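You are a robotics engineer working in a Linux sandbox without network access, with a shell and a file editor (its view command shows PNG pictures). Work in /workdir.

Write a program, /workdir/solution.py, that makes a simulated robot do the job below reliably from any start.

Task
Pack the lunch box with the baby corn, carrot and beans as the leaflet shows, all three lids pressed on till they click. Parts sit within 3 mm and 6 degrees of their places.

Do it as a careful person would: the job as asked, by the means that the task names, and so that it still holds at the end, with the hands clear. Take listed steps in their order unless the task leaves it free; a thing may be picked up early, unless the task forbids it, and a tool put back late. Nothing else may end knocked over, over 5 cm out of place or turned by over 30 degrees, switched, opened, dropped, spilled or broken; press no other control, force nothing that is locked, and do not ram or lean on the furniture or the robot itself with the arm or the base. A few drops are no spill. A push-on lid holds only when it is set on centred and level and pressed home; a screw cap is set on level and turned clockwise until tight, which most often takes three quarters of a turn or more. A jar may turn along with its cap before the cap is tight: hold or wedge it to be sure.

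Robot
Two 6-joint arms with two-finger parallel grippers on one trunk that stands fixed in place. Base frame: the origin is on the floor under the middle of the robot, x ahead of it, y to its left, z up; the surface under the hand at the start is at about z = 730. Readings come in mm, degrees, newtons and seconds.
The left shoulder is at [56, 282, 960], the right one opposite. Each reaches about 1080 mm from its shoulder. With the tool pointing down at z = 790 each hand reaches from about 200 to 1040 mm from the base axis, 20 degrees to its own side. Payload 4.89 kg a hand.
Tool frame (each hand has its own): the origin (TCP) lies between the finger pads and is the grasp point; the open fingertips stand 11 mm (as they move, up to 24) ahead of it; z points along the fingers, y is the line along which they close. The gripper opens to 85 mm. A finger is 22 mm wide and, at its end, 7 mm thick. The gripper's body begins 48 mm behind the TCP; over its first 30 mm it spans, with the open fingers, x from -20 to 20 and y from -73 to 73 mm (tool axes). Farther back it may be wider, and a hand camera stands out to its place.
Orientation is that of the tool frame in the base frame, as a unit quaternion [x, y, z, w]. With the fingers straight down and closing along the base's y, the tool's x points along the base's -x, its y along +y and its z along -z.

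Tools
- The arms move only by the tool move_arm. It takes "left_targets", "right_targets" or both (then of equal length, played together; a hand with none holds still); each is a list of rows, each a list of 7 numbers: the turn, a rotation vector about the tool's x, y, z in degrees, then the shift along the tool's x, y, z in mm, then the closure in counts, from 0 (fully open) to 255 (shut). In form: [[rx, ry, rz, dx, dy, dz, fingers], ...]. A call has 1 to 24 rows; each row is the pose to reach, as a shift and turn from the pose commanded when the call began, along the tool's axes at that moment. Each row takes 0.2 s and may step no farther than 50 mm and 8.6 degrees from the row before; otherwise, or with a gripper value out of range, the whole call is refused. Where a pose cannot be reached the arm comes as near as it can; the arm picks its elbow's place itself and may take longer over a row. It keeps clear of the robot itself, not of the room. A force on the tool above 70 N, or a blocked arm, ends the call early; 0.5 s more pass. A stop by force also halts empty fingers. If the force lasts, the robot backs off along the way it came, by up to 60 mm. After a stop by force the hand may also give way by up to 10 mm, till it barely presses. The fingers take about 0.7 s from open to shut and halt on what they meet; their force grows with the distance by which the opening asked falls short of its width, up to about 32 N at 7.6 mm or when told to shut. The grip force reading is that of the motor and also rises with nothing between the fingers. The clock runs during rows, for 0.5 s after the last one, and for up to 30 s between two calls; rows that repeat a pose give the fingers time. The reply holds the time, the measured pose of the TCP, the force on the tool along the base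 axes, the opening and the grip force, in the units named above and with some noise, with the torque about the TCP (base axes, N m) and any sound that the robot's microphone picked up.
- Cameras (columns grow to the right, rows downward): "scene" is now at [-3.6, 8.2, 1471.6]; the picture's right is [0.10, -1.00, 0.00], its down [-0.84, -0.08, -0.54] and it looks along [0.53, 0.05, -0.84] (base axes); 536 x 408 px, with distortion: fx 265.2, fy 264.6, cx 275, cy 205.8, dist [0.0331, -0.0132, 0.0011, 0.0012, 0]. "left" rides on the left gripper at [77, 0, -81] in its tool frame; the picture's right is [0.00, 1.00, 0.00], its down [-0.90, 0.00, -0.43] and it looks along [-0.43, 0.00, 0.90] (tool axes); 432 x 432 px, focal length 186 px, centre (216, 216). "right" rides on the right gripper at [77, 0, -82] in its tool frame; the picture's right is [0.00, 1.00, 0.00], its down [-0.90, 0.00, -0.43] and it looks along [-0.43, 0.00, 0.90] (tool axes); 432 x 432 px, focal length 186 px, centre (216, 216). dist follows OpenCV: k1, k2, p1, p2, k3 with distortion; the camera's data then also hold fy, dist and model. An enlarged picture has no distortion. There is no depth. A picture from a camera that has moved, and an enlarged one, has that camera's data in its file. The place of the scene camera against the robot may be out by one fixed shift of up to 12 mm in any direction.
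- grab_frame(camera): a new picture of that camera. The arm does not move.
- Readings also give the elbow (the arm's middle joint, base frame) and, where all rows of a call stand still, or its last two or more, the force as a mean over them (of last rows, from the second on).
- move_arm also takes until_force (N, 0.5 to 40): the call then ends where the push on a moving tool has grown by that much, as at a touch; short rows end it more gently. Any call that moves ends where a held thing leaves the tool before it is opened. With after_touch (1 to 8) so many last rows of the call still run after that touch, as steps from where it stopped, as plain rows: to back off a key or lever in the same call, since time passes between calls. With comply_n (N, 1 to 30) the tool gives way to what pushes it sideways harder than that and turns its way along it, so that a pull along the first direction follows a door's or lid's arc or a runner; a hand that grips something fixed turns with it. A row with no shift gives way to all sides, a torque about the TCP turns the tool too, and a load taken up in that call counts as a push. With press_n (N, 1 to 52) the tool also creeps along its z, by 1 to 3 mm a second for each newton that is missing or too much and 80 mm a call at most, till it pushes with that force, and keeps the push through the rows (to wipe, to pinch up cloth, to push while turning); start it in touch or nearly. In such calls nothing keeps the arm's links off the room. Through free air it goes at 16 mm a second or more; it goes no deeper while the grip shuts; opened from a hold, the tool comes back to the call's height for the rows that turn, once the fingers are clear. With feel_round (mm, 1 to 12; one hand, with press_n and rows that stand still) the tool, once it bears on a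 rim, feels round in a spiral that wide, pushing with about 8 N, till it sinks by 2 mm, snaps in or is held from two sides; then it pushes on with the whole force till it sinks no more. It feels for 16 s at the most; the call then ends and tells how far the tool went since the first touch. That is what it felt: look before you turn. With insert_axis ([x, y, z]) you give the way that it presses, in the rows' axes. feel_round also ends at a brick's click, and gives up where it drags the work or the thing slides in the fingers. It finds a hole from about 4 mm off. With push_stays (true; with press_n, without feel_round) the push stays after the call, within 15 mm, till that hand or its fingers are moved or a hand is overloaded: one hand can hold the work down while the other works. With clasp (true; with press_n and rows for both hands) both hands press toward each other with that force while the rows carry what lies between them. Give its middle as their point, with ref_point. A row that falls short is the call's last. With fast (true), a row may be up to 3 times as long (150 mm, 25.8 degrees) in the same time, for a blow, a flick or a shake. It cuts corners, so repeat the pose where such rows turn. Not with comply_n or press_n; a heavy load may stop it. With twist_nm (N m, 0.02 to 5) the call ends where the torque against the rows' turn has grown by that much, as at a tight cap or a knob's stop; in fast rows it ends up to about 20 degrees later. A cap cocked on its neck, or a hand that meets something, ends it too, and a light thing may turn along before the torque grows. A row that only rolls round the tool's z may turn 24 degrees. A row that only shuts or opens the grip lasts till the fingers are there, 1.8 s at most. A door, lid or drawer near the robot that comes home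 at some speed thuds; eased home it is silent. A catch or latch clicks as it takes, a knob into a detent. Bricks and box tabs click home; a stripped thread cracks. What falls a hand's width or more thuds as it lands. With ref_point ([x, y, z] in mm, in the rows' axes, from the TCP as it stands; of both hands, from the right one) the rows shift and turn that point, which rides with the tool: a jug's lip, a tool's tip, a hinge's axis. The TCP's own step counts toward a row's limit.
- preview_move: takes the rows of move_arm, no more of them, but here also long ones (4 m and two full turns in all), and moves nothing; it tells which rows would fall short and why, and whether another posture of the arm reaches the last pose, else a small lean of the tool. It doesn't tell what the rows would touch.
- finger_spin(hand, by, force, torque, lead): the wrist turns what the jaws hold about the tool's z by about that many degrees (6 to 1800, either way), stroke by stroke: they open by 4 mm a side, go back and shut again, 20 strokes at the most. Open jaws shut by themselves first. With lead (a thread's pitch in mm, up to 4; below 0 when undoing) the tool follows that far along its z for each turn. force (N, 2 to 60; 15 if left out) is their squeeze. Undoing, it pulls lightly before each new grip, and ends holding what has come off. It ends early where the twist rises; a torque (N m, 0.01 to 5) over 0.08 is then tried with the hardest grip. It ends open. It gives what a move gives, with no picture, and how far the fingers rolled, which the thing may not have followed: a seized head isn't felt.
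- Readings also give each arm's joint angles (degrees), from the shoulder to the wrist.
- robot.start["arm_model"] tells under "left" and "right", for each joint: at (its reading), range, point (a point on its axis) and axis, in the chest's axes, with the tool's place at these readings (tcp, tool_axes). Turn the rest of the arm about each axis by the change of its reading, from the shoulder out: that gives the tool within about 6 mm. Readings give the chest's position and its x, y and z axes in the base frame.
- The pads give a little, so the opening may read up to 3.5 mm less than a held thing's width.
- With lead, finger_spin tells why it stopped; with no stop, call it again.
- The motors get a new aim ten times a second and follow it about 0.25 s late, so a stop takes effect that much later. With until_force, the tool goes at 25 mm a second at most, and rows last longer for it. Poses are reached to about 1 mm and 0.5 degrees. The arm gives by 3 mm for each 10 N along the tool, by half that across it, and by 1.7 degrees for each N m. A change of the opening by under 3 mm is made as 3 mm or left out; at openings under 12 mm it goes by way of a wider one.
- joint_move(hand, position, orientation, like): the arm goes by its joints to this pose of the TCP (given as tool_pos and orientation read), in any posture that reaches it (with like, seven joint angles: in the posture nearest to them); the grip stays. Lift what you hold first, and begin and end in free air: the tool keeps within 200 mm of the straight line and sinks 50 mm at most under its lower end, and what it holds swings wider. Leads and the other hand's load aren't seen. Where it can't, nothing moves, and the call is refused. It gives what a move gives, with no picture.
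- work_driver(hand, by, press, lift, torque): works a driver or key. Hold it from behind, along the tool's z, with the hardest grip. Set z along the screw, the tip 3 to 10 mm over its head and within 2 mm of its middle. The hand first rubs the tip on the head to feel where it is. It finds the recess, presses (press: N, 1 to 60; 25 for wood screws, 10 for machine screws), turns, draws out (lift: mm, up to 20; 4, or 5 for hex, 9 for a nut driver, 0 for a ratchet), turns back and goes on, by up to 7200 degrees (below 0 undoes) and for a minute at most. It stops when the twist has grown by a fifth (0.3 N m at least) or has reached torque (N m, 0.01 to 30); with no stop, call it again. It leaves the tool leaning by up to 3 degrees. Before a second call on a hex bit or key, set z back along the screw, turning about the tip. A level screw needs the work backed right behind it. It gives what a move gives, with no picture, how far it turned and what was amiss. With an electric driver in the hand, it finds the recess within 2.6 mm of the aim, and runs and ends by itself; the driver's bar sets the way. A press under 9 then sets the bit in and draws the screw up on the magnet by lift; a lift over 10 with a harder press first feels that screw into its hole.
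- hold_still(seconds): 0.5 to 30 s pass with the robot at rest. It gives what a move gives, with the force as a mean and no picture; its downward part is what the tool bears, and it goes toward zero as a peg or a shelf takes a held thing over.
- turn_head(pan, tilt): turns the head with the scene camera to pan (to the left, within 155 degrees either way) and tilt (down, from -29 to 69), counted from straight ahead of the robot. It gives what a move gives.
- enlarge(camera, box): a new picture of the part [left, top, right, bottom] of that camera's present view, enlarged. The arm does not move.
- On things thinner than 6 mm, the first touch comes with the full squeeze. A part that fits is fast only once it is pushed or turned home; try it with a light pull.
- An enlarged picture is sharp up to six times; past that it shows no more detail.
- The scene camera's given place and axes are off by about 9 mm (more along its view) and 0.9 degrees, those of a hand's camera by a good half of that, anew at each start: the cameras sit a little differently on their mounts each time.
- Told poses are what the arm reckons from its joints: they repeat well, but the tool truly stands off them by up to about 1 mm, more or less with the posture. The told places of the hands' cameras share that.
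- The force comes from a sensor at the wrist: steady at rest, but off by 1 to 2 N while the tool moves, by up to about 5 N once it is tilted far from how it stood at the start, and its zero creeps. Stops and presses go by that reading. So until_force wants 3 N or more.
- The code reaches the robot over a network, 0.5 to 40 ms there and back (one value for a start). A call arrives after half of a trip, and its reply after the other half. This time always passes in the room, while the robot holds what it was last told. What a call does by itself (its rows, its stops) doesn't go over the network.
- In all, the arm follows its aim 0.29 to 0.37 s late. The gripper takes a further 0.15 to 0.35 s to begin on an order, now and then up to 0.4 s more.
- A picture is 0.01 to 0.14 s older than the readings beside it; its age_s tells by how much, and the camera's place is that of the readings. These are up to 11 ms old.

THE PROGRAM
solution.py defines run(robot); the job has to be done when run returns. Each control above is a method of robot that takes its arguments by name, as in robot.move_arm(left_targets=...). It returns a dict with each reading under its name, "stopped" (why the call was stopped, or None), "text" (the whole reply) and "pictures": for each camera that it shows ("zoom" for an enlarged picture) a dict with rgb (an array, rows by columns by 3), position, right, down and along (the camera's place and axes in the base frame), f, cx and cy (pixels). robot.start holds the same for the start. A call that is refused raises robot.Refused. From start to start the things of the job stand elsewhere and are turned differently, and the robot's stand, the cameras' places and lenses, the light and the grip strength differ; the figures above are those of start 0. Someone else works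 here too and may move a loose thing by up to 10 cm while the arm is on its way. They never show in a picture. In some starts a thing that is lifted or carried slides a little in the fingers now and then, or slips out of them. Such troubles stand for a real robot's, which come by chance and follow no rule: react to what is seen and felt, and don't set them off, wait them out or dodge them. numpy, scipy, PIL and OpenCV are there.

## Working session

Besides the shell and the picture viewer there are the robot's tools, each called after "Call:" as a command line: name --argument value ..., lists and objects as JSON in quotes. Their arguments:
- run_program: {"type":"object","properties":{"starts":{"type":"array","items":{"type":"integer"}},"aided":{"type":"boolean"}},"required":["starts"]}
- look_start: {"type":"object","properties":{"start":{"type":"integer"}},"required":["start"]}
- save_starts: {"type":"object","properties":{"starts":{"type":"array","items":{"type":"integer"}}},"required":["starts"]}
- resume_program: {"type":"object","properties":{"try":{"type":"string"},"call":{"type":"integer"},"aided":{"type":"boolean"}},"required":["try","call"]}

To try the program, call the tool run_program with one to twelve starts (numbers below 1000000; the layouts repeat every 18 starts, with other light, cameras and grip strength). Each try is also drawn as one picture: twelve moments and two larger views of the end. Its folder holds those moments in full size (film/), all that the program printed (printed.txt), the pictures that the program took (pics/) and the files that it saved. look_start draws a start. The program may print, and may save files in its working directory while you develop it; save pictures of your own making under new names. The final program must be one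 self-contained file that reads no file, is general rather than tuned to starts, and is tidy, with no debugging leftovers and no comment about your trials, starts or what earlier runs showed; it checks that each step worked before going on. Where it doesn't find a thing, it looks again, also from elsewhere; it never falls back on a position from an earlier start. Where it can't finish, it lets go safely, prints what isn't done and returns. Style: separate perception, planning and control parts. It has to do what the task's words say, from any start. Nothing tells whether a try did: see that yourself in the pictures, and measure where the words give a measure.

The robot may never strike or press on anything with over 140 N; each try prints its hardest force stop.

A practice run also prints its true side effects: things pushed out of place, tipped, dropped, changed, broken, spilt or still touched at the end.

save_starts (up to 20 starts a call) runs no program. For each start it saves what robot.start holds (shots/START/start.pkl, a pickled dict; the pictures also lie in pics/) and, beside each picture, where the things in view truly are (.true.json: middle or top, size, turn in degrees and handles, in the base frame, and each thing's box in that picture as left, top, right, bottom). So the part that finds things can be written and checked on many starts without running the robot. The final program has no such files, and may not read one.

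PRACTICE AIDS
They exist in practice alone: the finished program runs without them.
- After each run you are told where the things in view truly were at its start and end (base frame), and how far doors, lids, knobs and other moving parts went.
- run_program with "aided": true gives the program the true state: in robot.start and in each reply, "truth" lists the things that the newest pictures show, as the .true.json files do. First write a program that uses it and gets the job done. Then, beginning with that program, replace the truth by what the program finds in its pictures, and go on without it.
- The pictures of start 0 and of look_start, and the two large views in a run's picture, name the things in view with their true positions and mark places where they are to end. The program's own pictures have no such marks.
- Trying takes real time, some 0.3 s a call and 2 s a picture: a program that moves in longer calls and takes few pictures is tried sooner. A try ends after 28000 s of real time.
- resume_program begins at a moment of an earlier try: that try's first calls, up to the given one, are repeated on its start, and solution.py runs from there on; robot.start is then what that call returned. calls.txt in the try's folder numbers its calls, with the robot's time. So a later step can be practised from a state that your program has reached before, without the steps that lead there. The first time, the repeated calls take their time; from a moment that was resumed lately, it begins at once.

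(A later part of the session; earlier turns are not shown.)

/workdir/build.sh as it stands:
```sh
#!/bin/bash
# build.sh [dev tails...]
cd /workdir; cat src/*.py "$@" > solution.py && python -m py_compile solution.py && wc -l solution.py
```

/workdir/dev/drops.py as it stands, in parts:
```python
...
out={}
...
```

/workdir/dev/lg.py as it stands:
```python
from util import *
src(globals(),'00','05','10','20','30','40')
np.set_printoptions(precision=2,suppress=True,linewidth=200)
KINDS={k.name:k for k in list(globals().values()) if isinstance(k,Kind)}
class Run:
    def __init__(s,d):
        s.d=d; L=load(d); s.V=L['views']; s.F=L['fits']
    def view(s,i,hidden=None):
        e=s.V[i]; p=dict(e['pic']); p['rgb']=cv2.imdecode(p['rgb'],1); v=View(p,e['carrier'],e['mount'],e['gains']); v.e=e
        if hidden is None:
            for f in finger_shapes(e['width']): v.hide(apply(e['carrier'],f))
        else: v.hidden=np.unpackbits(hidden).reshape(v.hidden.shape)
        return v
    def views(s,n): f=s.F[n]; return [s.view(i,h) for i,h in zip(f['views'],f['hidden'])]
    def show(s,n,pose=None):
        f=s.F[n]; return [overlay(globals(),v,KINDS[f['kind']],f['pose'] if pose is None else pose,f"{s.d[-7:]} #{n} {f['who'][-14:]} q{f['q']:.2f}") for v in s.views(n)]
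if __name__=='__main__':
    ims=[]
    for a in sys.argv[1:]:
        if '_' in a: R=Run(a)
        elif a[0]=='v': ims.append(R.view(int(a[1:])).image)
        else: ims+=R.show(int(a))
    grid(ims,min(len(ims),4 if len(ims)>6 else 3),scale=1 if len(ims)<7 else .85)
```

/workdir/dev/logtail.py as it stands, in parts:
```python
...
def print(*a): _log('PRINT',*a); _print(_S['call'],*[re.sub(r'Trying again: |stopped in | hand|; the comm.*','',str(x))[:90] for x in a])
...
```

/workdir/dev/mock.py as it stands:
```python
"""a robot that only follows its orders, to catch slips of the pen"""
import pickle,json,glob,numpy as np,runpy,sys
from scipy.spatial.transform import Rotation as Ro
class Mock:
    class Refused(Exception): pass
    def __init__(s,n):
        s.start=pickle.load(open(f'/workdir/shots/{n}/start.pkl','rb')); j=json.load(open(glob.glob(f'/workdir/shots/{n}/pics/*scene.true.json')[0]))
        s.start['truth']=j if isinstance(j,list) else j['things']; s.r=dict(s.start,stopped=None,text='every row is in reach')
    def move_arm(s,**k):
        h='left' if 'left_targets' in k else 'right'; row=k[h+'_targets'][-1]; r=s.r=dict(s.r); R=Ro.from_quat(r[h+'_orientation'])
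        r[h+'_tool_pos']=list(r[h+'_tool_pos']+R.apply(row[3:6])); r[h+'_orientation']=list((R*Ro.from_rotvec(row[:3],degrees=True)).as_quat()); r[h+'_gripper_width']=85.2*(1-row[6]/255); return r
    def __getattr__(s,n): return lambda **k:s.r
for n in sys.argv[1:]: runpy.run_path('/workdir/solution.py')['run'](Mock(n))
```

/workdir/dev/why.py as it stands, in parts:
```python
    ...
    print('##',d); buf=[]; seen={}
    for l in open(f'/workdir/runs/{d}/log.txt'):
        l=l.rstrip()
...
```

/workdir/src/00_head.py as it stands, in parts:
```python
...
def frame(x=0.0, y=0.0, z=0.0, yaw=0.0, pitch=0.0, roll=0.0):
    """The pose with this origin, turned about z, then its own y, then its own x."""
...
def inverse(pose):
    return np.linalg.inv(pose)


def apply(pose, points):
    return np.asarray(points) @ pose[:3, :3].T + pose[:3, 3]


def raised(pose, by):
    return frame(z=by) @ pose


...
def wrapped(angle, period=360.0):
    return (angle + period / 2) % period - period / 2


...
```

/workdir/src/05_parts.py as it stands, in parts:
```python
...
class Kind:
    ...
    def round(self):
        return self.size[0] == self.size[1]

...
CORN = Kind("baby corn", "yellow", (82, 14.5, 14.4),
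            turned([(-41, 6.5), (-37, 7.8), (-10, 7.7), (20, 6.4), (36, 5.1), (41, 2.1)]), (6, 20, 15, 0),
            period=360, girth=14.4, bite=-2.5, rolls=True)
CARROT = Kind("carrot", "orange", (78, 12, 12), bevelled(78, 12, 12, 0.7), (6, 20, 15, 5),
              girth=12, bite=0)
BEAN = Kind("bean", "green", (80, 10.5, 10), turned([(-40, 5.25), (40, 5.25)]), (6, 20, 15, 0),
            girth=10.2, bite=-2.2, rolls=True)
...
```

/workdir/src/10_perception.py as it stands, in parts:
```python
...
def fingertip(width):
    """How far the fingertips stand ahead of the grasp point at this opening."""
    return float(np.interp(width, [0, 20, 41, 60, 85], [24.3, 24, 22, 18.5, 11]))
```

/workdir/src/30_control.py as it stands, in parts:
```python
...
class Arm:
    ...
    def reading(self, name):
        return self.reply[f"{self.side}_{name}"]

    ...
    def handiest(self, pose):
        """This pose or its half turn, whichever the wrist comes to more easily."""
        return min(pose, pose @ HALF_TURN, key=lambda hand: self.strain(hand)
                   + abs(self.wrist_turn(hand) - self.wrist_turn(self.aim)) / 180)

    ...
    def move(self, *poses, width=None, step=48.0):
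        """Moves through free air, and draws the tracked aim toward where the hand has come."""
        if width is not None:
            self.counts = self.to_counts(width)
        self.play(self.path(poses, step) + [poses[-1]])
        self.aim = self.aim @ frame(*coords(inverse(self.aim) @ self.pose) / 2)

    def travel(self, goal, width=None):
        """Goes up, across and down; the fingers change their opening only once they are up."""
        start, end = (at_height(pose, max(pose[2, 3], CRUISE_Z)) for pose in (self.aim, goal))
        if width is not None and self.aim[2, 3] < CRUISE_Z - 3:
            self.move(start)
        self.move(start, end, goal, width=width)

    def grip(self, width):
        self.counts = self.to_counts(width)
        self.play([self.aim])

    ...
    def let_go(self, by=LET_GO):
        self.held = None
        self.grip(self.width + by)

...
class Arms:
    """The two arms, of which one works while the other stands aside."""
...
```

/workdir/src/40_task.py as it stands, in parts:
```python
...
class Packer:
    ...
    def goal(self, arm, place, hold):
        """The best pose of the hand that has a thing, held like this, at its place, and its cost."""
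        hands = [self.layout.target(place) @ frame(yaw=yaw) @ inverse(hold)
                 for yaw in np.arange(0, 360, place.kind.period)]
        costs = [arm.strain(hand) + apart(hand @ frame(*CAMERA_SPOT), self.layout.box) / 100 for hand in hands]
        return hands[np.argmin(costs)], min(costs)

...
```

Call:
run_program --starts '[0,5,7,17,6,9,10,13,14,15,16]' --aided true

```text
start 0: the program ran to its end; ended at 848 s after 895 calls; force stops 0; side effects: none; picture: runs/030_start0/film.png
truly, at the start (base frame, mm): divider middle [597.0, 55.0, 757.0], turned 0.0 degrees; divider middle [597.0, -95.0, 757.0], turned 0.0 degrees; baby corn cob middle [404.0, 251.0, 749.0], turned -67.0 degrees; carrot baton middle [475.0, 290.0, 748.0], turned 63.0 degrees; trimmed bean middle [585.0, 401.0, 735.0], turned 0.0 degrees; baby corn cob middle [542.0, 195.0, 749.0], turned 171.0 degrees; carrot baton middle [361.0, 390.0, 745.0], turned 76.0 degrees; trimmed bean middle [360.0, 41.0, 747.0], turned -57.0 degrees; baby corn cob middle [672.0, 286.0, 749.0], turned 27.0 degrees; carrot baton middle [367.0, -61.0, 748.0], turned -82.0 degrees; trimmed bean middle [455.0, 382.0, 747.0], turned -128.0 degrees; sauce pot middle [319.0, -265.0, 748.0], turned -138.0 degrees; short chopstick middle [365.0, -295.0, 754.0], turned -90.0 degrees; short chopstick middle [405.0, -295.0, 754.0], turned -90.0 degrees; sauce pot lid middle [449.0, -344.0, 748.0], turned 179.0 degrees; lunch box lid middle [646.0, -342.0, 752.0], turned 7.0 degrees
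truly, at the end (base frame, mm): divider middle [473.0, -30.0, 761.0], turned 90.0 degrees; divider middle [472.0, 20.0, 761.0], turned -90.0 degrees; baby corn cob middle [474.0, 35.0, 753.0], turned 2.0 degrees; carrot baton middle [471.0, -20.0, 752.0], turned 0.0 degrees; trimmed bean middle [585.0, 401.0, 735.0], turned 0.0 degrees; baby corn cob middle [472.0, 68.0, 753.0], turned -2.0 degrees; carrot baton middle [471.0, 11.0, 752.0], turned -1.0 degrees; trimmed bean middle [360.0, 41.0, 747.0], turned -57.0 degrees; baby corn cob middle [473.0, 52.0, 753.0], turned 2.0 degrees; carrot baton middle [473.0, -7.0, 752.0], turned -1.0 degrees; trimmed bean middle [455.0, 382.0, 746.0], turned -128.0 degrees; sauce pot middle [319.0, -265.0, 748.0], turned -138.0 degrees; short chopstick middle [365.0, -295.0, 754.0], turned -90.0 degrees; short chopstick middle [405.0, -295.0, 754.0], turned -90.0 degrees; sauce pot lid middle [449.0, -344.0, 748.0], turned 179.0 degrees; lunch box lid middle [646.0, -342.0, 752.0], turned 7.0 degrees
359 no carrot is to be seen
436 a carrot does not lie in its row
457 the carrot is not where it was
473 the fingers missed the carrot
542 no carrot is to be seen
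637 the fingers met something on the way to the carrot
712 the fingers missed the carrot
788 the carrot is not where it was
839 no carrot is to be seen
892 Giving up: no carrot is to be seen
895 Not done: carrot, bean, bean, bean, sauce pot, sauce pot lid, box lid, chopstick, chopstic

start 5: the program ran to its end; ended at 859 s after 653 calls; force stops 0; side effects: none; picture: runs/030_start5/film.png
truly, at the start (base frame, mm): divider middle [747.0, 55.0, 757.0], turned 0.0 degrees; divider middle [747.0, -95.0, 757.0], turned 0.0 degrees; baby corn cob middle [809.0, 243.0, 749.0], turned 85.0 degrees; carrot baton middle [756.0, 395.0, 745.0], turned -112.0 degrees; trimmed bean middle [748.0, 237.0, 747.0], turned -121.0 degrees; baby corn cob middle [512.0, 390.0, 737.0], turned 4.0 degrees; carrot baton middle [652.0, 369.0, 748.0], turned -46.0 degrees; trimmed bean middle [602.0, 141.0, 747.0], turned -169.0 degrees; baby corn cob middle [523.0, 282.0, 749.0], turned 81.0 degrees; carrot baton middle [476.0, 73.0, 745.0], turned -72.0 degrees; trimmed bean middle [794.0, -17.0, 747.0], turned -45.0 degrees; sauce pot middle [513.0, -115.0, 753.0], turned -47.0 degrees; short chopstick middle [515.0, -295.0, 754.0], turned -90.0 degrees; short chopstick middle [555.0, -295.0, 754.0], turned -90.0 degrees; sauce pot lid middle [603.0, -270.0, 748.0], turned -90.0 degrees; lunch box lid middle [765.0, -341.0, 752.0], turned -83.0 degrees
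truly, at the end (base frame, mm): divider middle [624.0, 20.0, 761.0], turned 90.0 degrees; divider middle [623.0, -29.0, 761.0], turned -90.0 degrees; baby corn cob middle [624.0, 35.0, 753.0], turned 2.0 degrees; carrot baton middle [624.0, 8.0, 752.0], turned 180.0 degrees; trimmed bean middle [624.0, -65.0, 751.0], turned -180.0 degrees; baby corn cob middle [623.0, 67.0, 753.0], turned -2.0 degrees; carrot baton middle [623.0, -19.0, 752.0], turned 179.0 degrees; trimmed bean middle [620.0, -52.0, 751.0], turned -180.0 degrees; baby corn cob middle [622.0, 50.0, 753.0], turned -1.0 degrees; carrot baton middle [623.0, -6.0, 752.0], turned -1.0 degrees; trimmed bean middle [624.0, -40.0, 751.0], turned 0.0 degrees; sauce pot middle [624.0, -98.0, 757.0], turned -57.0 degrees; sauce pot lid middle [624.0, -98.0, 770.0], turned -140.0 degrees; lunch box lid middle [624.0, -20.0, 792.0], turned -90.0 degrees; chopstick cover middle [624.0, -20.0, 798.0], turned -90.0 degrees
136 the baby corn has to be taken afresh
653 Not done: bean (lies off its place)

start 7: the program ran to its end; ended at 674 s after 612 calls; force stops 0; side effects: none; picture: runs/030_start7/film.png
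truly, at the start (base frame, mm): divider middle [547.0, 55.0, 757.0], turned 0.0 degrees; divider middle [547.0, -95.0, 757.0], turned 0.0 degrees; baby corn cob middle [309.0, 147.0, 749.0], turned -160.0 degrees; carrot baton middle [444.0, 358.0, 748.0], turned 99.0 degrees; trimmed bean middle [548.0, 196.0, 747.0], turned -170.0 degrees; baby corn cob middle [604.0, 18.0, 749.0], turned -134.0 degrees; carrot baton middle [633.0, 378.0, 736.0], turned 131.0 degrees; trimmed bean middle [509.0, 356.0, 747.0], turned -35.0 degrees; baby corn cob middle [586.0, 146.0, 749.0], turned -3.0 degrees; carrot baton middle [288.0, -8.0, 748.0], turned -83.0 degrees; trimmed bean middle [304.0, 410.0, 735.0], turned -151.0 degrees; sauce pot middle [285.0, -134.0, 753.0], turned 53.0 degrees; short chopstick middle [315.0, -295.0, 754.0], turned -90.0 degrees; short chopstick middle [355.0, -295.0, 754.0], turned -90.0 degrees; sauce pot lid middle [403.0, -270.0, 748.0], turned -90.0 degrees; lunch box lid middle [563.0, -295.0, 752.0], turned -90.0 degrees
truly, at the end (base frame, mm): divider middle [423.0, 19.0, 761.0], turned 90.0 degrees; divider middle [423.0, -32.0, 761.0], turned -90.0 degrees; baby corn cob middle [423.0, 65.0, 753.0], turned -1.0 degrees; carrot baton middle [424.0, -6.0, 752.0], turned 0.0 degrees; trimmed bean middle [548.0, 196.0, 747.0], turned -170.0 degrees; baby corn cob middle [423.0, 33.0, 753.0], turned 0.0 degrees; carrot baton middle [424.0, -15.0, 763.0], turned 179.0 degrees; trimmed bean middle [509.0, 356.0, 747.0], turned -35.0 degrees; baby corn cob middle [422.0, 50.0, 753.0], turned 0.0 degrees; carrot baton middle [424.0, -24.0, 752.0], turned -1.0 degrees; trimmed bean middle [304.0, 410.0, 735.0], turned -151.0 degrees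; sauce pot middle [285.0, -134.0, 753.0], turned 53.0 degrees; short chopstick middle [315.0, -295.0, 754.0], turned -90.0 degrees; short chopstick middle [355.0, -295.0, 754.0], turned -90.0 degrees; sauce pot lid middle [403.0, -270.0, 748.0], turned -90.0 degrees; lunch box lid middle [563.0, -295.0, 752.0], turned -90.0 degrees
300 the carrot has to be taken afresh
332 a carrot does not lie in its row
352 the carrot is not where it was
382 a carrot does not lie in its row
401 the fingers cannot get at the carrot
429 the carrot is not where it was
471 no carrot is to be seen
509 no carrot is to be seen
572 the carrot is not where it was
609 Giving up: no carrot is to be seen
612 Not done: carrot, carrot, bean, bean, bean, sauce pot, sauce pot lid, box lid, chopstick,

start 17: the program ran to its end; ended at 956 s after 730 calls; force stops 0; side effects: none; picture: runs/030_start17/film.png
truly, at the start (base frame, mm): divider middle [747.0, 5.0, 757.0], turned 0.0 degrees; divider middle [747.0, -145.0, 757.0], turned 0.0 degrees; baby corn cob middle [744.0, 224.0, 749.0], turned -172.0 degrees; carrot baton middle [777.0, 88.0, 748.0], turned 96.0 degrees; trimmed bean middle [532.0, 214.0, 747.0], turned -174.0 degrees; baby corn cob middle [883.0, 164.0, 737.0], turned -89.0 degrees; carrot baton middle [468.0, 80.0, 736.0], turned 93.0 degrees; trimmed bean middle [563.0, 346.0, 743.0], turned 59.0 degrees; baby corn cob middle [785.0, -31.0, 749.0], turned 86.0 degrees; carrot baton middle [616.0, 145.0, 748.0], turned 161.0 degrees; trimmed bean middle [512.0, 86.0, 747.0], turned 108.0 degrees; sauce pot middle [469.0, -121.0, 748.0], turned -151.0 degrees; short chopstick middle [515.0, -345.0, 754.0], turned -90.0 degrees; short chopstick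 middle [555.0, -345.0, 754.0], turned -90.0 degrees; sauce pot lid middle [603.0, -320.0, 748.0], turned -90.0 degrees; lunch box lid middle [780.0, -443.0, 751.0], turned -95.0 degrees
truly, at the end (base frame, mm): divider middle [624.0, -31.0, 761.0], turned 90.0 degrees; divider middle [624.0, -81.0, 761.0], turned -90.0 degrees; baby corn cob middle [624.0, 17.0, 753.0], turned -1.0 degrees; carrot baton middle [624.0, -42.0, 752.0], turned -180.0 degrees; trimmed bean middle [625.0, -92.0, 751.0], turned -180.0 degrees; baby corn cob middle [624.0, 2.0, 753.0], turned 2.0 degrees; carrot baton middle [625.0, -56.0, 752.0], turned -1.0 degrees; trimmed bean middle [624.0, -118.0, 751.0], turned 0.0 degrees; baby corn cob middle [625.0, -16.0, 753.0], turned 1.0 degrees; carrot baton middle [624.0, -71.0, 752.0], turned -180.0 degrees; trimmed bean middle [624.0, -104.0, 751.0], turned -180.0 degrees; sauce pot middle [624.0, -149.0, 757.0], turned 5.0 degrees; short chopstick middle [619.0, -72.0, 795.0], turned -90.0 degrees; sauce pot lid middle [624.0, -149.0, 770.0], turned -146.0 degrees; lunch box lid middle [624.0, -71.0, 792.0], turned 90.0 degrees; chopstick cover middle [624.0, -71.0, 798.0], turned -90.0 degrees
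105 row 5 (right): the held thing left the tool
341 the fingers met something on the way to the carrot
505 row 23 (right): the held thing left the tool
597 row 5 (right): the held thing left the tool
730 The lunch box is packed and all three lids clicked.

start 6: the program ran to its end; ended at 803 s after 681 calls; force stops 0; side effects: none; picture: runs/030_start6/film.png
truly, at the start (base frame, mm): divider middle [597.0, 5.0, 757.0], turned 0.0 degrees; divider middle [597.0, -145.0, 757.0], turned 0.0 degrees; baby corn cob middle [701.0, 161.0, 737.0], turned -124.0 degrees; carrot baton middle [411.0, 107.0, 748.0], turned 86.0 degrees; trimmed bean middle [346.0, 159.0, 747.0], turned -44.0 degrees; baby corn cob middle [656.0, -100.0, 749.0], turned 73.0 degrees; carrot baton middle [497.0, 332.0, 748.0], turned 103.0 degrees; trimmed bean middle [601.0, 325.0, 747.0], turned -17.0 degrees; baby corn cob middle [647.0, 24.0, 749.0], turned 123.0 degrees; carrot baton middle [480.0, 111.0, 748.0], turned 82.0 degrees; trimmed bean middle [320.0, 28.0, 735.0], turned 86.0 degrees; sauce pot middle [372.0, -165.0, 753.0], turned 88.0 degrees; short chopstick middle [365.0, -345.0, 754.0], turned -90.0 degrees; short chopstick middle [405.0, -345.0, 754.0], turned -90.0 degrees; sauce pot lid middle [453.0, -320.0, 748.0], turned -90.0 degrees; lunch box lid middle [600.0, -397.0, 752.0], turned 85.0 degrees
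truly, at the end (base frame, mm): divider middle [473.0, -26.0, 761.0], turned 90.0 degrees; divider middle [472.0, -76.0, 761.0], turned -90.0 degrees; baby corn cob middle [473.0, -10.0, 753.0], turned 0.0 degrees; carrot baton middle [473.0, -66.0, 764.0], turned 178.0 degrees; trimmed bean middle [346.0, 159.0, 747.0], turned -44.0 degrees; baby corn cob middle [471.0, 4.0, 753.0], turned -3.0 degrees; carrot baton middle [474.0, -62.0, 752.0], turned -2.0 degrees; trimmed bean middle [601.0, 325.0, 747.0], turned -17.0 degrees; baby corn cob middle [473.0, 21.0, 753.0], turned -3.0 degrees; carrot baton middle [474.0, -44.0, 752.0], turned -1.0 degrees; trimmed bean middle [320.0, 28.0, 735.0], turned 86.0 degrees; sauce pot middle [372.0, -165.0, 753.0], turned 88.0 degrees; short chopstick middle [365.0, -345.0, 754.0], turned -90.0 degrees; short chopstick middle [405.0, -345.0, 754.0], turned -90.0 degrees; sauce pot lid middle [453.0, -320.0, 748.0], turned -90.0 degrees; lunch box lid middle [600.0, -397.0, 752.0], turned 85.0 degrees
308 a carrot does not lie in its row
329 the carrot is not where it was
339 the fingers cannot get at the carrot
428 the carrot is not where it was
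468 no carrot is to be seen
513 no carrot is to be seen
559 no carrot is to be seen
599 no carrot is to be seen
636 no carrot is to be seen
678 Giving up: no carrot is to be seen
681 Not done: carrot, carrot, bean, bean, bean, sauce pot, sauce pot lid, box lid, chopstick,

start 9: the program ran to its end; ended at 846 s after 716 calls; force stops 0; side effects: none; picture: runs/030_start9/film.png
truly, at the start (base frame, mm): divider middle [597.0, 155.0, 757.0], turned 0.0 degrees; divider middle [597.0, 5.0, 757.0], turned 0.0 degrees; baby corn cob middle [681.0, 401.0, 746.0], turned -22.0 degrees; carrot baton middle [632.0, 311.0, 748.0], turned -136.0 degrees; trimmed bean middle [314.0, 352.0, 735.0], turned -70.0 degrees; baby corn cob middle [451.0, 263.0, 749.0], turned 159.0 degrees; carrot baton middle [680.0, 142.0, 746.0], turned 10.0 degrees; trimmed bean middle [409.0, 522.0, 735.0], turned -3.0 degrees; baby corn cob middle [627.0, 22.0, 749.0], turned -98.0 degrees; carrot baton middle [458.0, 363.0, 748.0], turned -11.0 degrees; trimmed bean middle [390.0, -34.0, 747.0], turned -87.0 degrees; sauce pot middle [453.0, -85.0, 753.0], turned -90.0 degrees; short chopstick middle [365.0, -195.0, 754.0], turned -90.0 degrees; short chopstick middle [405.0, -195.0, 754.0], turned -90.0 degrees; sauce pot lid middle [453.0, -170.0, 748.0], turned -90.0 degrees; lunch box lid middle [613.0, -195.0, 752.0], turned -90.0 degrees
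truly, at the end (base frame, mm): divider middle [473.0, 121.0, 761.0], turned 90.0 degrees; divider middle [473.0, 70.0, 761.0], turned 90.0 degrees; baby corn cob middle [473.0, 154.0, 753.0], turned 1.0 degrees; carrot baton middle [474.0, 109.0, 752.0], turned 180.0 degrees; trimmed bean middle [473.0, 45.0, 751.0], turned -179.0 degrees; baby corn cob middle [473.0, 135.0, 753.0], turned 1.0 degrees; carrot baton middle [473.0, 81.0, 752.0], turned 0.0 degrees; trimmed bean middle [471.0, 52.0, 758.0], turned 0.0 degrees; baby corn cob middle [473.0, 168.0, 753.0], turned -2.0 degrees; carrot baton middle [473.0, 95.0, 752.0], turned -1.0 degrees; trimmed bean middle [473.0, 60.0, 751.0], turned 180.0 degrees; sauce pot middle [453.0, -85.0, 753.0], turned -90.0 degrees; short chopstick middle [365.0, -195.0, 754.0], turned -90.0 degrees; short chopstick middle [405.0, -195.0, 754.0], turned -90.0 degrees; sauce pot lid middle [453.0, -170.0, 748.0], turned -90.0 degrees; lunch box lid middle [613.0, -195.0, 752.0], turned -90.0 degrees
468 a bean does not lie in its row
491 the bean is not where it was
528 no bean is to be seen
565 no bean is to be seen
602 no bean is to be seen
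639 no bean is to be seen
676 no bean is to be seen
713 Giving up: no bean is to be seen
716 Not done: bean, sauce pot, sauce pot lid, box lid, chopstick, chopstick, chopstick cover,

start 10: the program ran to its end; ended at 765 s after 646 calls; force stops 0; side effects: none; picture: runs/030_start10/film.png
truly, at the start (base frame, mm): divider middle [597.0, 155.0, 757.0], turned 0.0 degrees; divider middle [597.0, 5.0, 757.0], turned 0.0 degrees; baby corn cob middle [558.0, 389.0, 749.0], turned 172.0 degrees; carrot baton middle [616.0, 490.0, 745.0], turned -134.0 degrees; trimmed bean middle [491.0, 482.0, 747.0], turned 57.0 degrees; baby corn cob middle [359.0, 209.0, 749.0], turned -6.0 degrees; carrot baton middle [342.0, 478.0, 748.0], turned 56.0 degrees; trimmed bean middle [662.0, 190.0, 747.0], turned -140.0 degrees; baby corn cob middle [403.0, 449.0, 749.0], turned -95.0 degrees; carrot baton middle [682.0, 373.0, 746.0], turned 165.0 degrees; trimmed bean middle [402.0, 313.0, 747.0], turned 138.0 degrees; sauce pot middle [339.0, 65.0, 753.0], turned -15.0 degrees; short chopstick middle [365.0, -195.0, 754.0], turned -90.0 degrees; short chopstick middle [405.0, -195.0, 754.0], turned -90.0 degrees; sauce pot lid middle [453.0, -170.0, 748.0], turned -90.0 degrees; lunch box lid middle [607.0, -244.0, 752.0], turned 92.0 degrees
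truly, at the end (base frame, mm): divider middle [473.0, 117.0, 761.0], turned 90.0 degrees; divider middle [473.0, 66.0, 761.0], turned 90.0 degrees; baby corn cob middle [474.0, 164.0, 753.0], turned -1.0 degrees; carrot baton middle [474.0, 93.0, 752.0], turned 180.0 degrees; trimmed bean middle [473.0, 44.0, 751.0], turned 0.0 degrees; baby corn cob middle [474.0, 131.0, 753.0], turned 1.0 degrees; carrot baton middle [474.0, 106.0, 752.0], turned 0.0 degrees; trimmed bean middle [474.0, 31.0, 751.0], turned -180.0 degrees; baby corn cob middle [472.0, 148.0, 753.0], turned 0.0 degrees; carrot baton middle [473.0, 78.0, 752.0], turned 180.0 degrees; trimmed bean middle [474.0, 57.0, 751.0], turned 180.0 degrees; sauce pot middle [474.0, -1.0, 757.0], turned -6.0 degrees; short chopstick middle [477.0, 77.0, 795.0], turned -90.0 degrees; short chopstick middle [468.0, 77.0, 795.0], turned -90.0 degrees; sauce pot lid middle [474.0, -1.0, 770.0], turned -145.0 degrees; lunch box lid middle [473.0, 77.0, 792.0], turned 90.0 degrees
646 The lunch box is packed and all three lids clicked.

start 13: the program ran to its end; ended at 874 s after 691 calls; force stops 0; side effects: none; picture: runs/030_start13/film.png
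truly, at the start (base frame, mm): divider middle [647.0, 105.0, 757.0], turned 0.0 degrees; divider middle [647.0, -45.0, 757.0], turned 0.0 degrees; baby corn cob middle [509.0, 250.0, 749.0], turned 94.0 degrees; carrot baton middle [410.0, 448.0, 743.0], turned -35.0 degrees; trimmed bean middle [369.0, 220.0, 735.0], turned 102.0 degrees; baby corn cob middle [582.0, 168.0, 749.0], turned -171.0 degrees; carrot baton middle [408.0, 128.0, 748.0], turned -162.0 degrees; trimmed bean middle [601.0, 50.0, 747.0], turned -97.0 degrees; baby corn cob middle [614.0, 426.0, 749.0], turned 15.0 degrees; carrot baton middle [512.0, 351.0, 748.0], turned 83.0 degrees; trimmed bean middle [441.0, 350.0, 747.0], turned 40.0 degrees; sauce pot middle [402.0, -65.0, 753.0], turned -28.0 degrees; short chopstick middle [415.0, -245.0, 754.0], turned -90.0 degrees; short chopstick middle [455.0, -245.0, 754.0], turned -90.0 degrees; sauce pot lid middle [503.0, -220.0, 748.0], turned -90.0 degrees; lunch box lid middle [664.0, -222.0, 752.0], turned -86.0 degrees
truly, at the end (base frame, mm): divider middle [525.0, 69.0, 761.0], turned 90.0 degrees; divider middle [525.0, 18.0, 761.0], turned 90.0 degrees; baby corn cob middle [525.0, 115.0, 753.0], turned -1.0 degrees; carrot baton middle [525.0, 29.0, 752.0], turned 180.0 degrees; trimmed bean middle [525.0, -6.0, 751.0], turned -180.0 degrees; baby corn cob middle [523.0, 84.0, 753.0], turned 1.0 degrees; carrot baton middle [525.0, 57.0, 752.0], turned 180.0 degrees; trimmed bean middle [525.0, -18.0, 751.0], turned 0.0 degrees; baby corn cob middle [524.0, 97.0, 753.0], turned -1.0 degrees; carrot baton middle [525.0, 43.0, 752.0], turned -1.0 degrees; trimmed bean middle [525.0, 8.0, 751.0], turned 0.0 degrees; sauce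 pot middle [524.0, -50.0, 757.0], turned -27.0 degrees; short chopstick middle [529.0, 29.0, 795.0], turned -90.0 degrees; short chopstick middle [519.0, 29.0, 795.0], turned -90.0 degrees; sauce pot lid middle [524.0, -50.0, 770.0], turned -141.0 degrees; lunch box lid middle [524.0, 28.0, 792.0], turned -90.0 degrees
423 the bean has to be taken afresh
468 the bean has to be taken afresh
691 The lunch box is packed and all three lids clicked.

start 14: the program ran to its end; ended at 711 s after 1091 calls; force stops 0; side effects: none; picture: runs/030_start14/film.png
truly, at the start (base frame, mm): divider middle [697.0, 5.0, 757.0], turned 0.0 degrees; divider middle [697.0, -145.0, 757.0], turned 0.0 degrees; baby corn cob middle [578.0, 218.0, 749.0], turned 81.0 degrees; carrot baton middle [518.0, 258.0, 748.0], turned 131.0 degrees; trimmed bean middle [522.0, 349.0, 743.0], turned 112.0 degrees; baby corn cob middle [799.0, -35.0, 737.0], turned 79.0 degrees; carrot baton middle [752.0, 127.0, 748.0], turned -141.0 degrees; trimmed bean middle [464.0, -61.0, 747.0], turned 37.0 degrees; baby corn cob middle [709.0, 197.0, 749.0], turned 18.0 degrees; carrot baton middle [458.0, 36.0, 748.0], turned 75.0 degrees; trimmed bean middle [579.0, 130.0, 747.0], turned -14.0 degrees; sauce pot middle [754.0, -186.0, 753.0], turned -36.0 degrees; short chopstick middle [465.0, -345.0, 754.0], turned -90.0 degrees; short chopstick middle [505.0, -345.0, 754.0], turned -90.0 degrees; sauce pot lid middle [553.0, -320.0, 748.0], turned -90.0 degrees; lunch box lid middle [713.0, -345.0, 752.0], turned -90.0 degrees
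truly, at the end (base frame, mm): divider middle [656.0, 11.0, 744.0], turned -50.0 degrees; divider middle [573.0, -30.0, 761.0], turned -90.0 degrees; baby corn cob middle [578.0, 218.0, 749.0], turned 81.0 degrees; carrot baton middle [518.0, 258.0, 748.0], turned 131.0 degrees; trimmed bean middle [522.0, 349.0, 743.0], turned 112.0 degrees; baby corn cob middle [799.0, -35.0, 737.0], turned 79.0 degrees; carrot baton middle [752.0, 127.0, 748.0], turned -141.0 degrees; trimmed bean middle [464.0, -61.0, 747.0], turned 37.0 degrees; baby corn cob middle [709.0, 197.0, 749.0], turned 18.0 degrees; carrot baton middle [458.0, 36.0, 748.0], turned 75.0 degrees; trimmed bean middle [579.0, 130.0, 747.0], turned -14.0 degrees; sauce pot middle [754.0, -186.0, 753.0], turned -36.0 degrees; short chopstick middle [465.0, -345.0, 754.0], turned -90.0 degrees; short chopstick middle [505.0, -345.0, 754.0], turned -90.0 degrees; sauce pot lid middle [553.0, -320.0, 748.0], turned -90.0 degrees; lunch box lid middle [713.0, -345.0, 752.0], turned -90.0 degrees
84 row 5 (left): the held thing left the tool
99 row 13 (left): the held thing left the tool
138 the divider is not where it was
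285 the divider is not where it was
405 the divider is not where it was
527 the divider is not where it was
644 the divider is not where it was
717 the divider is not where it was
837 the divider is not where it was
964 the divider is not where it was
1088 Giving up: the divider is not where it was
1091 Not done: divider, baby corn, baby corn, baby corn, carrot, carrot, carrot, bean, bean, be

start 15: the program ran to its end; ended at 782 s after 643 calls; force stops 0; side effects: none; picture: runs/030_start15/film.png
truly, at the start (base frame, mm): divider middle [697.0, 105.0, 757.0], turned 0.0 degrees; divider middle [697.0, -45.0, 757.0], turned 0.0 degrees; baby corn cob middle [741.0, 345.0, 749.0], turned 180.0 degrees; carrot baton middle [609.0, 287.0, 748.0], turned -97.0 degrees; trimmed bean middle [635.0, 175.0, 747.0], turned 165.0 degrees; baby corn cob middle [659.0, 447.0, 737.0], turned -178.0 degrees; carrot baton middle [514.0, 423.0, 748.0], turned 36.0 degrees; trimmed bean middle [438.0, 252.0, 747.0], turned -148.0 degrees; baby corn cob middle [724.0, 376.0, 749.0], turned -175.0 degrees; carrot baton middle [747.0, 68.0, 748.0], turned 46.0 degrees; trimmed bean middle [413.0, 94.0, 735.0], turned 98.0 degrees; sauce pot middle [462.0, -55.0, 753.0], turned -52.0 degrees; short chopstick middle [465.0, -245.0, 754.0], turned -90.0 degrees; short chopstick middle [505.0, -245.0, 754.0], turned -90.0 degrees; sauce pot lid middle [553.0, -220.0, 748.0], turned -90.0 degrees; lunch box lid middle [713.0, -245.0, 752.0], turned -90.0 degrees
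truly, at the end (base frame, mm): divider middle [574.0, 17.0, 761.0], turned 90.0 degrees; divider middle [574.0, 67.0, 761.0], turned 90.0 degrees; baby corn cob middle [574.0, 114.0, 753.0], turned -2.0 degrees; carrot baton middle [575.0, 27.0, 752.0], turned -180.0 degrees; trimmed bean middle [575.0, -19.0, 751.0], turned -179.0 degrees; baby corn cob middle [574.0, 82.0, 753.0], turned 4.0 degrees; carrot baton middle [574.0, 42.0, 752.0], turned 0.0 degrees; trimmed bean middle [574.0, 7.0, 751.0], turned -179.0 degrees; baby corn cob middle [573.0, 99.0, 753.0], turned 2.0 degrees; carrot baton middle [574.0, 55.0, 752.0], turned 1.0 degrees; trimmed bean middle [575.0, -5.0, 751.0], turned 0.0 degrees; sauce pot middle [576.0, -51.0, 757.0], turned -62.0 degrees; short chopstick middle [579.0, 27.0, 795.0], turned -89.0 degrees; short chopstick middle [570.0, 27.0, 795.0], turned -90.0 degrees; sauce pot lid middle [576.0, -51.0, 770.0], turned -149.0 degrees; lunch box lid middle [574.0, 27.0, 792.0], turned -90.0 degrees
550 row 1 (right): the held thing left the tool
643 The lunch box is packed and all three lids clicked.

start 16: the program ran to its end; ended at 861 s after 725 calls; force stops 0; side effects: none; picture: runs/030_start16/film.png
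truly, at the start (base frame, mm): divider middle [647.0, 55.0, 757.0], turned 0.0 degrees; divider middle [647.0, -95.0, 757.0], turned 0.0 degrees; baby corn cob middle [735.0, 355.0, 745.0], turned 18.0 degrees; carrot baton middle [495.0, 379.0, 748.0], turned 30.0 degrees; trimmed bean middle [648.0, 397.0, 743.0], turned 72.0 degrees; baby corn cob middle [663.0, 195.0, 749.0], turned 123.0 degrees; carrot baton middle [410.0, 8.0, 748.0], turned -141.0 degrees; trimmed bean middle [644.0, 278.0, 747.0], turned -5.0 degrees; baby corn cob middle [566.0, 146.0, 749.0], turned -103.0 degrees; carrot baton middle [409.0, 104.0, 748.0], turned -14.0 degrees; trimmed bean middle [539.0, 303.0, 747.0], turned 119.0 degrees; sauce pot middle [401.0, -91.0, 753.0], turned 76.0 degrees; short chopstick middle [415.0, -295.0, 754.0], turned -90.0 degrees; short chopstick middle [455.0, -295.0, 754.0], turned -90.0 degrees; sauce pot lid middle [503.0, -270.0, 748.0], turned -90.0 degrees; lunch box lid middle [674.0, -383.0, 752.0], turned 72.0 degrees
truly, at the end (base frame, mm): divider middle [523.0, 19.0, 761.0], turned 90.0 degrees; divider middle [524.0, -31.0, 761.0], turned -90.0 degrees; baby corn cob middle [524.0, 50.0, 753.0], turned 0.0 degrees; carrot baton middle [524.0, 8.0, 752.0], turned 0.0 degrees; trimmed bean middle [524.0, -54.0, 751.0], turned 0.0 degrees; baby corn cob middle [524.0, 66.0, 753.0], turned -3.0 degrees; carrot baton middle [524.0, -20.0, 752.0], turned -180.0 degrees; trimmed bean middle [524.0, -41.0, 751.0], turned 0.0 degrees; baby corn cob middle [524.0, 33.0, 753.0], turned 2.0 degrees; carrot baton middle [525.0, -6.0, 752.0], turned 1.0 degrees; trimmed bean middle [525.0, -67.0, 751.0], turned -180.0 degrees; sauce pot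 middle [524.0, -99.0, 757.0], turned 73.0 degrees; sauce pot lid middle [524.0, -99.0, 770.0], turned -150.0 degrees; lunch box lid middle [524.0, -21.0, 792.0], turned -90.0 degrees; chopstick cover middle [524.0, -21.0, 798.0], turned -90.0 degrees
145 the divider is not where it was
725 The lunch box is packed and all three lids clicked.
```

```bash
cd /workdir; cat > dev/rows.py <<'E'
"""rows.py run kind [from to]: releases and row measurements"""
import sys,re
d,kind=sys.argv[1:3]; a,b=map(int,sys.argv[3:5]) if len(sys.argv)>3 else (0,9999); cur=''; print('##',d)
c=lambda s:re.sub(r'\.0\b','',str(s).replace(' ','').replace('-0.0','0'))
for l in open(f'/workdir/runs/{d}/log.txt'):
    m=re.match(r'\[(\d+)',l)
    if '=====' in l: cur=l
    if not m or not a<=int(m.group(1))<=b: continue
    if 'RELEASE' in l and kind in cur: print(m.group(1),'REL',c(l.split('RELEASE')[1].strip()))
    m=re.match(r'\[(\d+).*ROW (\D+) v(\d+) (\[\[.*?\]\]) true (\[.*\)\]|\[\])(.*)',l)
    if m and kind in m.group(2): print(m.group(1),'v'+m.group(3),c(m.group(4)),'T',c(sorted([(p[1],round(p[2]),t) for p,_,t in eval(m.group(5))],reverse=True)),m.group(6)[:8])
E
python dev/rows.py 030_start0 carrot 0 440; python dev/rows.py 030_start6 carrot 0 310; python dev/rows.py 030_start7 carrot 0 335; python dev/rows.py 030_start9 bean 0 470; python dev/rows.py 030_start5 bean 0 520
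```

```text
## 030_start0
268 REL [0,-11.5,14]
275 v107 [[-0.2,-15.1,-3.2]] T [(-1.5,0,0)] 
290 REL [0,3,26]
297 v114 [[0,-14,-2.4],[-2,-1.8,0.1]] T [(-0.7,0,0),(-15.7,0,180)] 
421 REL [0,0,15]
## 030_start6
260 REL [0,-11.5,14.5]
273 v99 [[0.9,-24.3,-2]] T [(-9.8,0,90)] 
288 REL [0,3,27.5]
## 030_start7
251 REL [0,-11,15]
260 v96 [[0.5,-31.5,0.3]] T [(-17.4,0,180)] 
275 REL [0,3,26]
284 v103 [[0.7,-13.8,0],[0.5,-3.3,0.2]] T [(0.6,0,90),(-17.4,0,180)] 
317 REL [0,0,14.5]
## 030_start9
364 REL [0,-11.5,18.5]
371 v135 [[0.3,-11.4,-0.1]] T [(0.7,0,0)]  PUSH 40
385 v137 [[0,-6.7,-0.1]] T [(5.9,0,42)]  PUSH 45
400 v139 [[0.1,-2.2,-0.1]] T [(9.9,0,42)]  PUSH 45
413 v141 [[0.2,-0.2,0.1]] T [(12,0,42)] 
430 REL [0,0,29]
437 v148 [[0,-0.2,0],[0,9.3,0.4]] T [(12.1,0,42),(-2.9,0,138)] 
453 REL [0,0,18]
## 030_start5
371 REL [0,-11,17.5]
378 v128 [[-0.1,-10.8,-0.1]] T [(1.6,0,0)]  PUSH 40
389 v130 [[-0.1,-7.2,0]] T [(5.2,0,43)]  PUSH 45
403 v132 [[0.8,-6.5,0.6]] T [(5.7,0,43)]  PUSH 45
414 v134 [[-0.1,-0.5,-0.4]] T [(11.1,0,43)] 
429 REL [0,0,28.5]
437 v141 [[-0.1,-0.4,-0.1],[0.1,-0.3,0]] T [(11.1,0,43),(-12.9,0,0)] 
452 REL [0,0,17.5]
459 v148 [[-0.2,-0.6,-0.5],[0,-0.3,0.4],[-3.8,0.3,0.2]] T [(11.1,0,43),(0.1,0,0),(-12.9,0,0)] 
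```

```bash
cd /workdir/dev; python drops.py 030 | sed 's/030\///g'; cd ..; cat > dev/exp_rel.py <<'E'

def run(robot):
    import json
    arms=Arms(robot); T=robot.start['truth']; out=[]; arm=arms.left
    def dist(p,t):
        l=abs(apply(inverse(frame(*t['centre'],t['yaw'])),(*p[:2],0)))[:2]-np.array(t['size'][:2])/2
        return np.hypot(*np.maximum(l,0))
    small=[t for t in T if 'size' in t and 'centre' in t and max(t['size'])<300 and t['centre'][2]>732]
    box=np.mean([t['centre'] for t in T if t['name']=='divider'],0)-(124,0,0); small.append(dict(centre=box,yaw=0,size=(150,250)))
    def trials(name,kind,n,conds):
        t=max([t for t in T if t['name']==name and abs(t['centre'][2]-kind.resting_z)<.6],key=lambda t:min([398-abs(t['centre'][1]-box[1]),168-abs(t['centre'][0]-box[0]-30)]+[dist(t['centre'],o) for o in small if o is not t]),default=None)
        if not t: return
        spot=(*t['centre'][:2],t['yaw']); arm.travel(arm.handiest(frame(*spot[:2],850,spot[2])),width=30)
        for i in range(n):
            c=np.array([*t['centre'][:2],kind.resting_z]); yaw=t['yaw']; tl=t['tilt']; bite,first=conds[i%len(conds)]; h=16; ok=False
            try:
                g=arm.handiest(frame(*c,yaw)@frame(0,0,bite+fingertip(kind.girth)))
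                arm.move(raised(g,18),g,width=kind.girth+12); arm.grip(kind.girth-4.5); w=arm.width
                hold=inverse(g)@frame(*c,yaw); goal=frame(*spot[:2],kind.resting_z+h,spot[2])
                arm.move(raised(g,h),goal@inverse(hold)); P=arm.pose
                arm.grip(w+first); f=arm.reading('gripper_force'); w1=arm.width
                if first<3: arm.let_go()
                ok=True
            except Setback: pass
            with suppress(Setback): arm.move(raised(arm.aim,25),width=kind.girth+12)
            t=min([t for t in robot.grab_frame(camera=arm.side)['truth'] if t['name']==name],key=lambda t:np.hypot(*(goal[:2,3]-t['centre'][:2])))
            d=apply(inverse(P),t['centre'])-hold[:3,3] if ok else 0
            if ok: out.append(dict(k=kind.name,cond=[bite,first],dx=d[0],dy=d[1],dyaw=wrapped(t['yaw']-spot[2]),t0=tl,t1=t['tilt'],w=w,w1=w1,f=f))
            json.dump(out,open('rel.json','w'))
    trials('carrot baton',CARROT,36,[(0,4),(-3,4),(0,.3),(-3,.3),(0,1.2),(-3,1.2)])
    trials('baby corn cob',CORN,32,[(-3.5,4),(-3.5,.3),(-3.5,1.2),(-3.5,20)])
    trials('trimmed bean',BEAN,18,[(-2.5,4),(-2.5,.3),(-2.5,1.2)])
E
./build.sh dev/exp_rel.py; cd tmp; python ../dev/mock.py 0 6 7 9 11
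```

```text
baby corn
15l h10 x-1.2 y-0.7 t1>1 | 0l h11 x-0.2 y0.9 t2>1 | 10l h11 x-1.1 y0.3 t2>1 | 13l h11 x-0.0 y-2.8 t1>1 | 16l h11 x-0.8 y0.2 t6>1 | 5l h11 x-1.1 y-1.9 t1>1 | 6r h11 x-3.1 y-1.1 t1>1 | 7l h11 x-1.4 y-0.1 t2>1 | 9l h11 x0.0 y2.2 t8>1 | 17l h12 x-0.4 y1.9 t90>136 | 6l h16 x0.6 y1.3 t90>90 | 15l h17 x-0.3 y-5.8 t1>90 | 0l h18 x0.6 y-1.7 t1>1 | 10l h18 x1.5 y-1.8 t1>44 | 13l h18 x-1.4 y-2.7 t2>44 | 16l h18 x-0.9 y-1.1 t1>1 | 5l h18 x-0.5 y9.9 t2>90 | 7l h18 x-0.5 y3.1 t1>44 | 9l h18 x0.1 y3.6 t1>44 | 17l h19 x1.0 y-4.0 t2>1
carrot
7l h13 x-1.0 y1.9 t0>50 | 0l h14 x0.5 y-2.6 t0>0 | 10l h14 x0.7 y2.4 t6>0 | 13l h14 x-0.3 y0.2 t0>0 | 15l h14 x0.1 y3.2 t0>0 | 17l h14 x0.1 y0.7 t0>0 | 5l h14 x0.9 y-2.2 t30>90 | 6l h14 x0.5 y-11.8 t4>90 | 9l h14 x-0.5 y-0.4 t0>0 | 9l h14 x0.1 y2.7 t0>0 | 10l h15 x1.0 y0.6 t0>0 | 13l h15 x-0.3 y-0.1 t0>0 | 15l h15 x0.1 y-0.8 t0>0 | 16l h15 x0.5 y0.1 t0>0 | 16l h15 x0.7 y1.6 t0>0 | 17l h15 x0.4 y-0.3 t0>0 | 5l h15 x0.2 y0.3 t1>0 | 7l h15 x-0.1 y-20.3 t0>180 | 0l h16 x1.7 y-0.1 t4>0 | 6l h19 x0.0 y0.5 t1>0 | 7l h24 x0.0 y-6.5 t0>180 | 0l h26 x-1.7 y-3.7 t0>180 | 13l h26 x-0.5 y-3.7 t12>0 | 16l h26 x-0.9 y0.2 t1>0 | 5l h26 x-0.8 y0.2 t0>0 | 10l h27 x0.1 y1.9 t5>0 | 15l h27 x0.1 y-0.6 t0>0 | 17l h27 x-1.0 y0.7 t0>0 | 6l h27 x1.0 y0.7 t0>90 | 9l h27 x-0.4 y-0.1 t2>0
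bean
13l h17 x0.5 y-1.8 t42>43 | 15l h17 x-0.0 y-0.3 t0>0 | 5l h17 x-0.3 y0.1 t1>0 | 10l h18 x0.3 y-0.3 t11>42 | 13l h18 x-0.9 y0.4 t0>0 | 15l h18 x-0.0 y0.6 t0>0 | 16l h18 x0.0 y0.1 t0>0 | 16l h18 x0.1 y0.3 t4>0 | 17l h18 x-0.1 y-0.4 t0>0 | 17l h18 x-0.8 y0.5 t0>0 | 5l h18 x0.2 y0.9 t1>0 | 9r h18 x-0.1 y-0.0 t1>0 | 10l h19 x-0.2 y0.2 t1>0 | 9l h19 x0.4 y-1.9 t42>139 | 13l h29 x-0.4 y0.6 t1>0 | 15l h29 x0.6 y-1.2 t1>0 | 16l h29 x-0.5 y-0.4 t1>0 | 5l h29 x-0.2 y0.3 t0>0 | 9r h29 x0.6 y9.7 t136>138 | 10l h30 x0.8 y0.6 t0>0 | 17l h30 x-0.5 y-1.2 t7>44
chopstick
13r h11 x-0.8 y0.3 t1>0 | 13r h11 x0.7 y-0.5 t0>0 | 15r h11 x-0.5 y-0.5 t1>0 | 17r h11 x-0.3 y0.2 t0>0 | 10r h12 x0.6 y-0.1 t0>0 | 10r h12 x0.6 y-0.4 t0>0 | 17r h12 x-0.0 y0.3 t0>0 | 5r h12 x0.4 y-1.0 t0>0 | 5r h12 x0.6 y0.4 t0>0 | 15r h13 x-0.1 y-0.1 t0>0 | 16r h13 x-0.8 y0.0 t1>0 | 16r h13 x0.1 y0.3 t0>0
1594 solution.py
```

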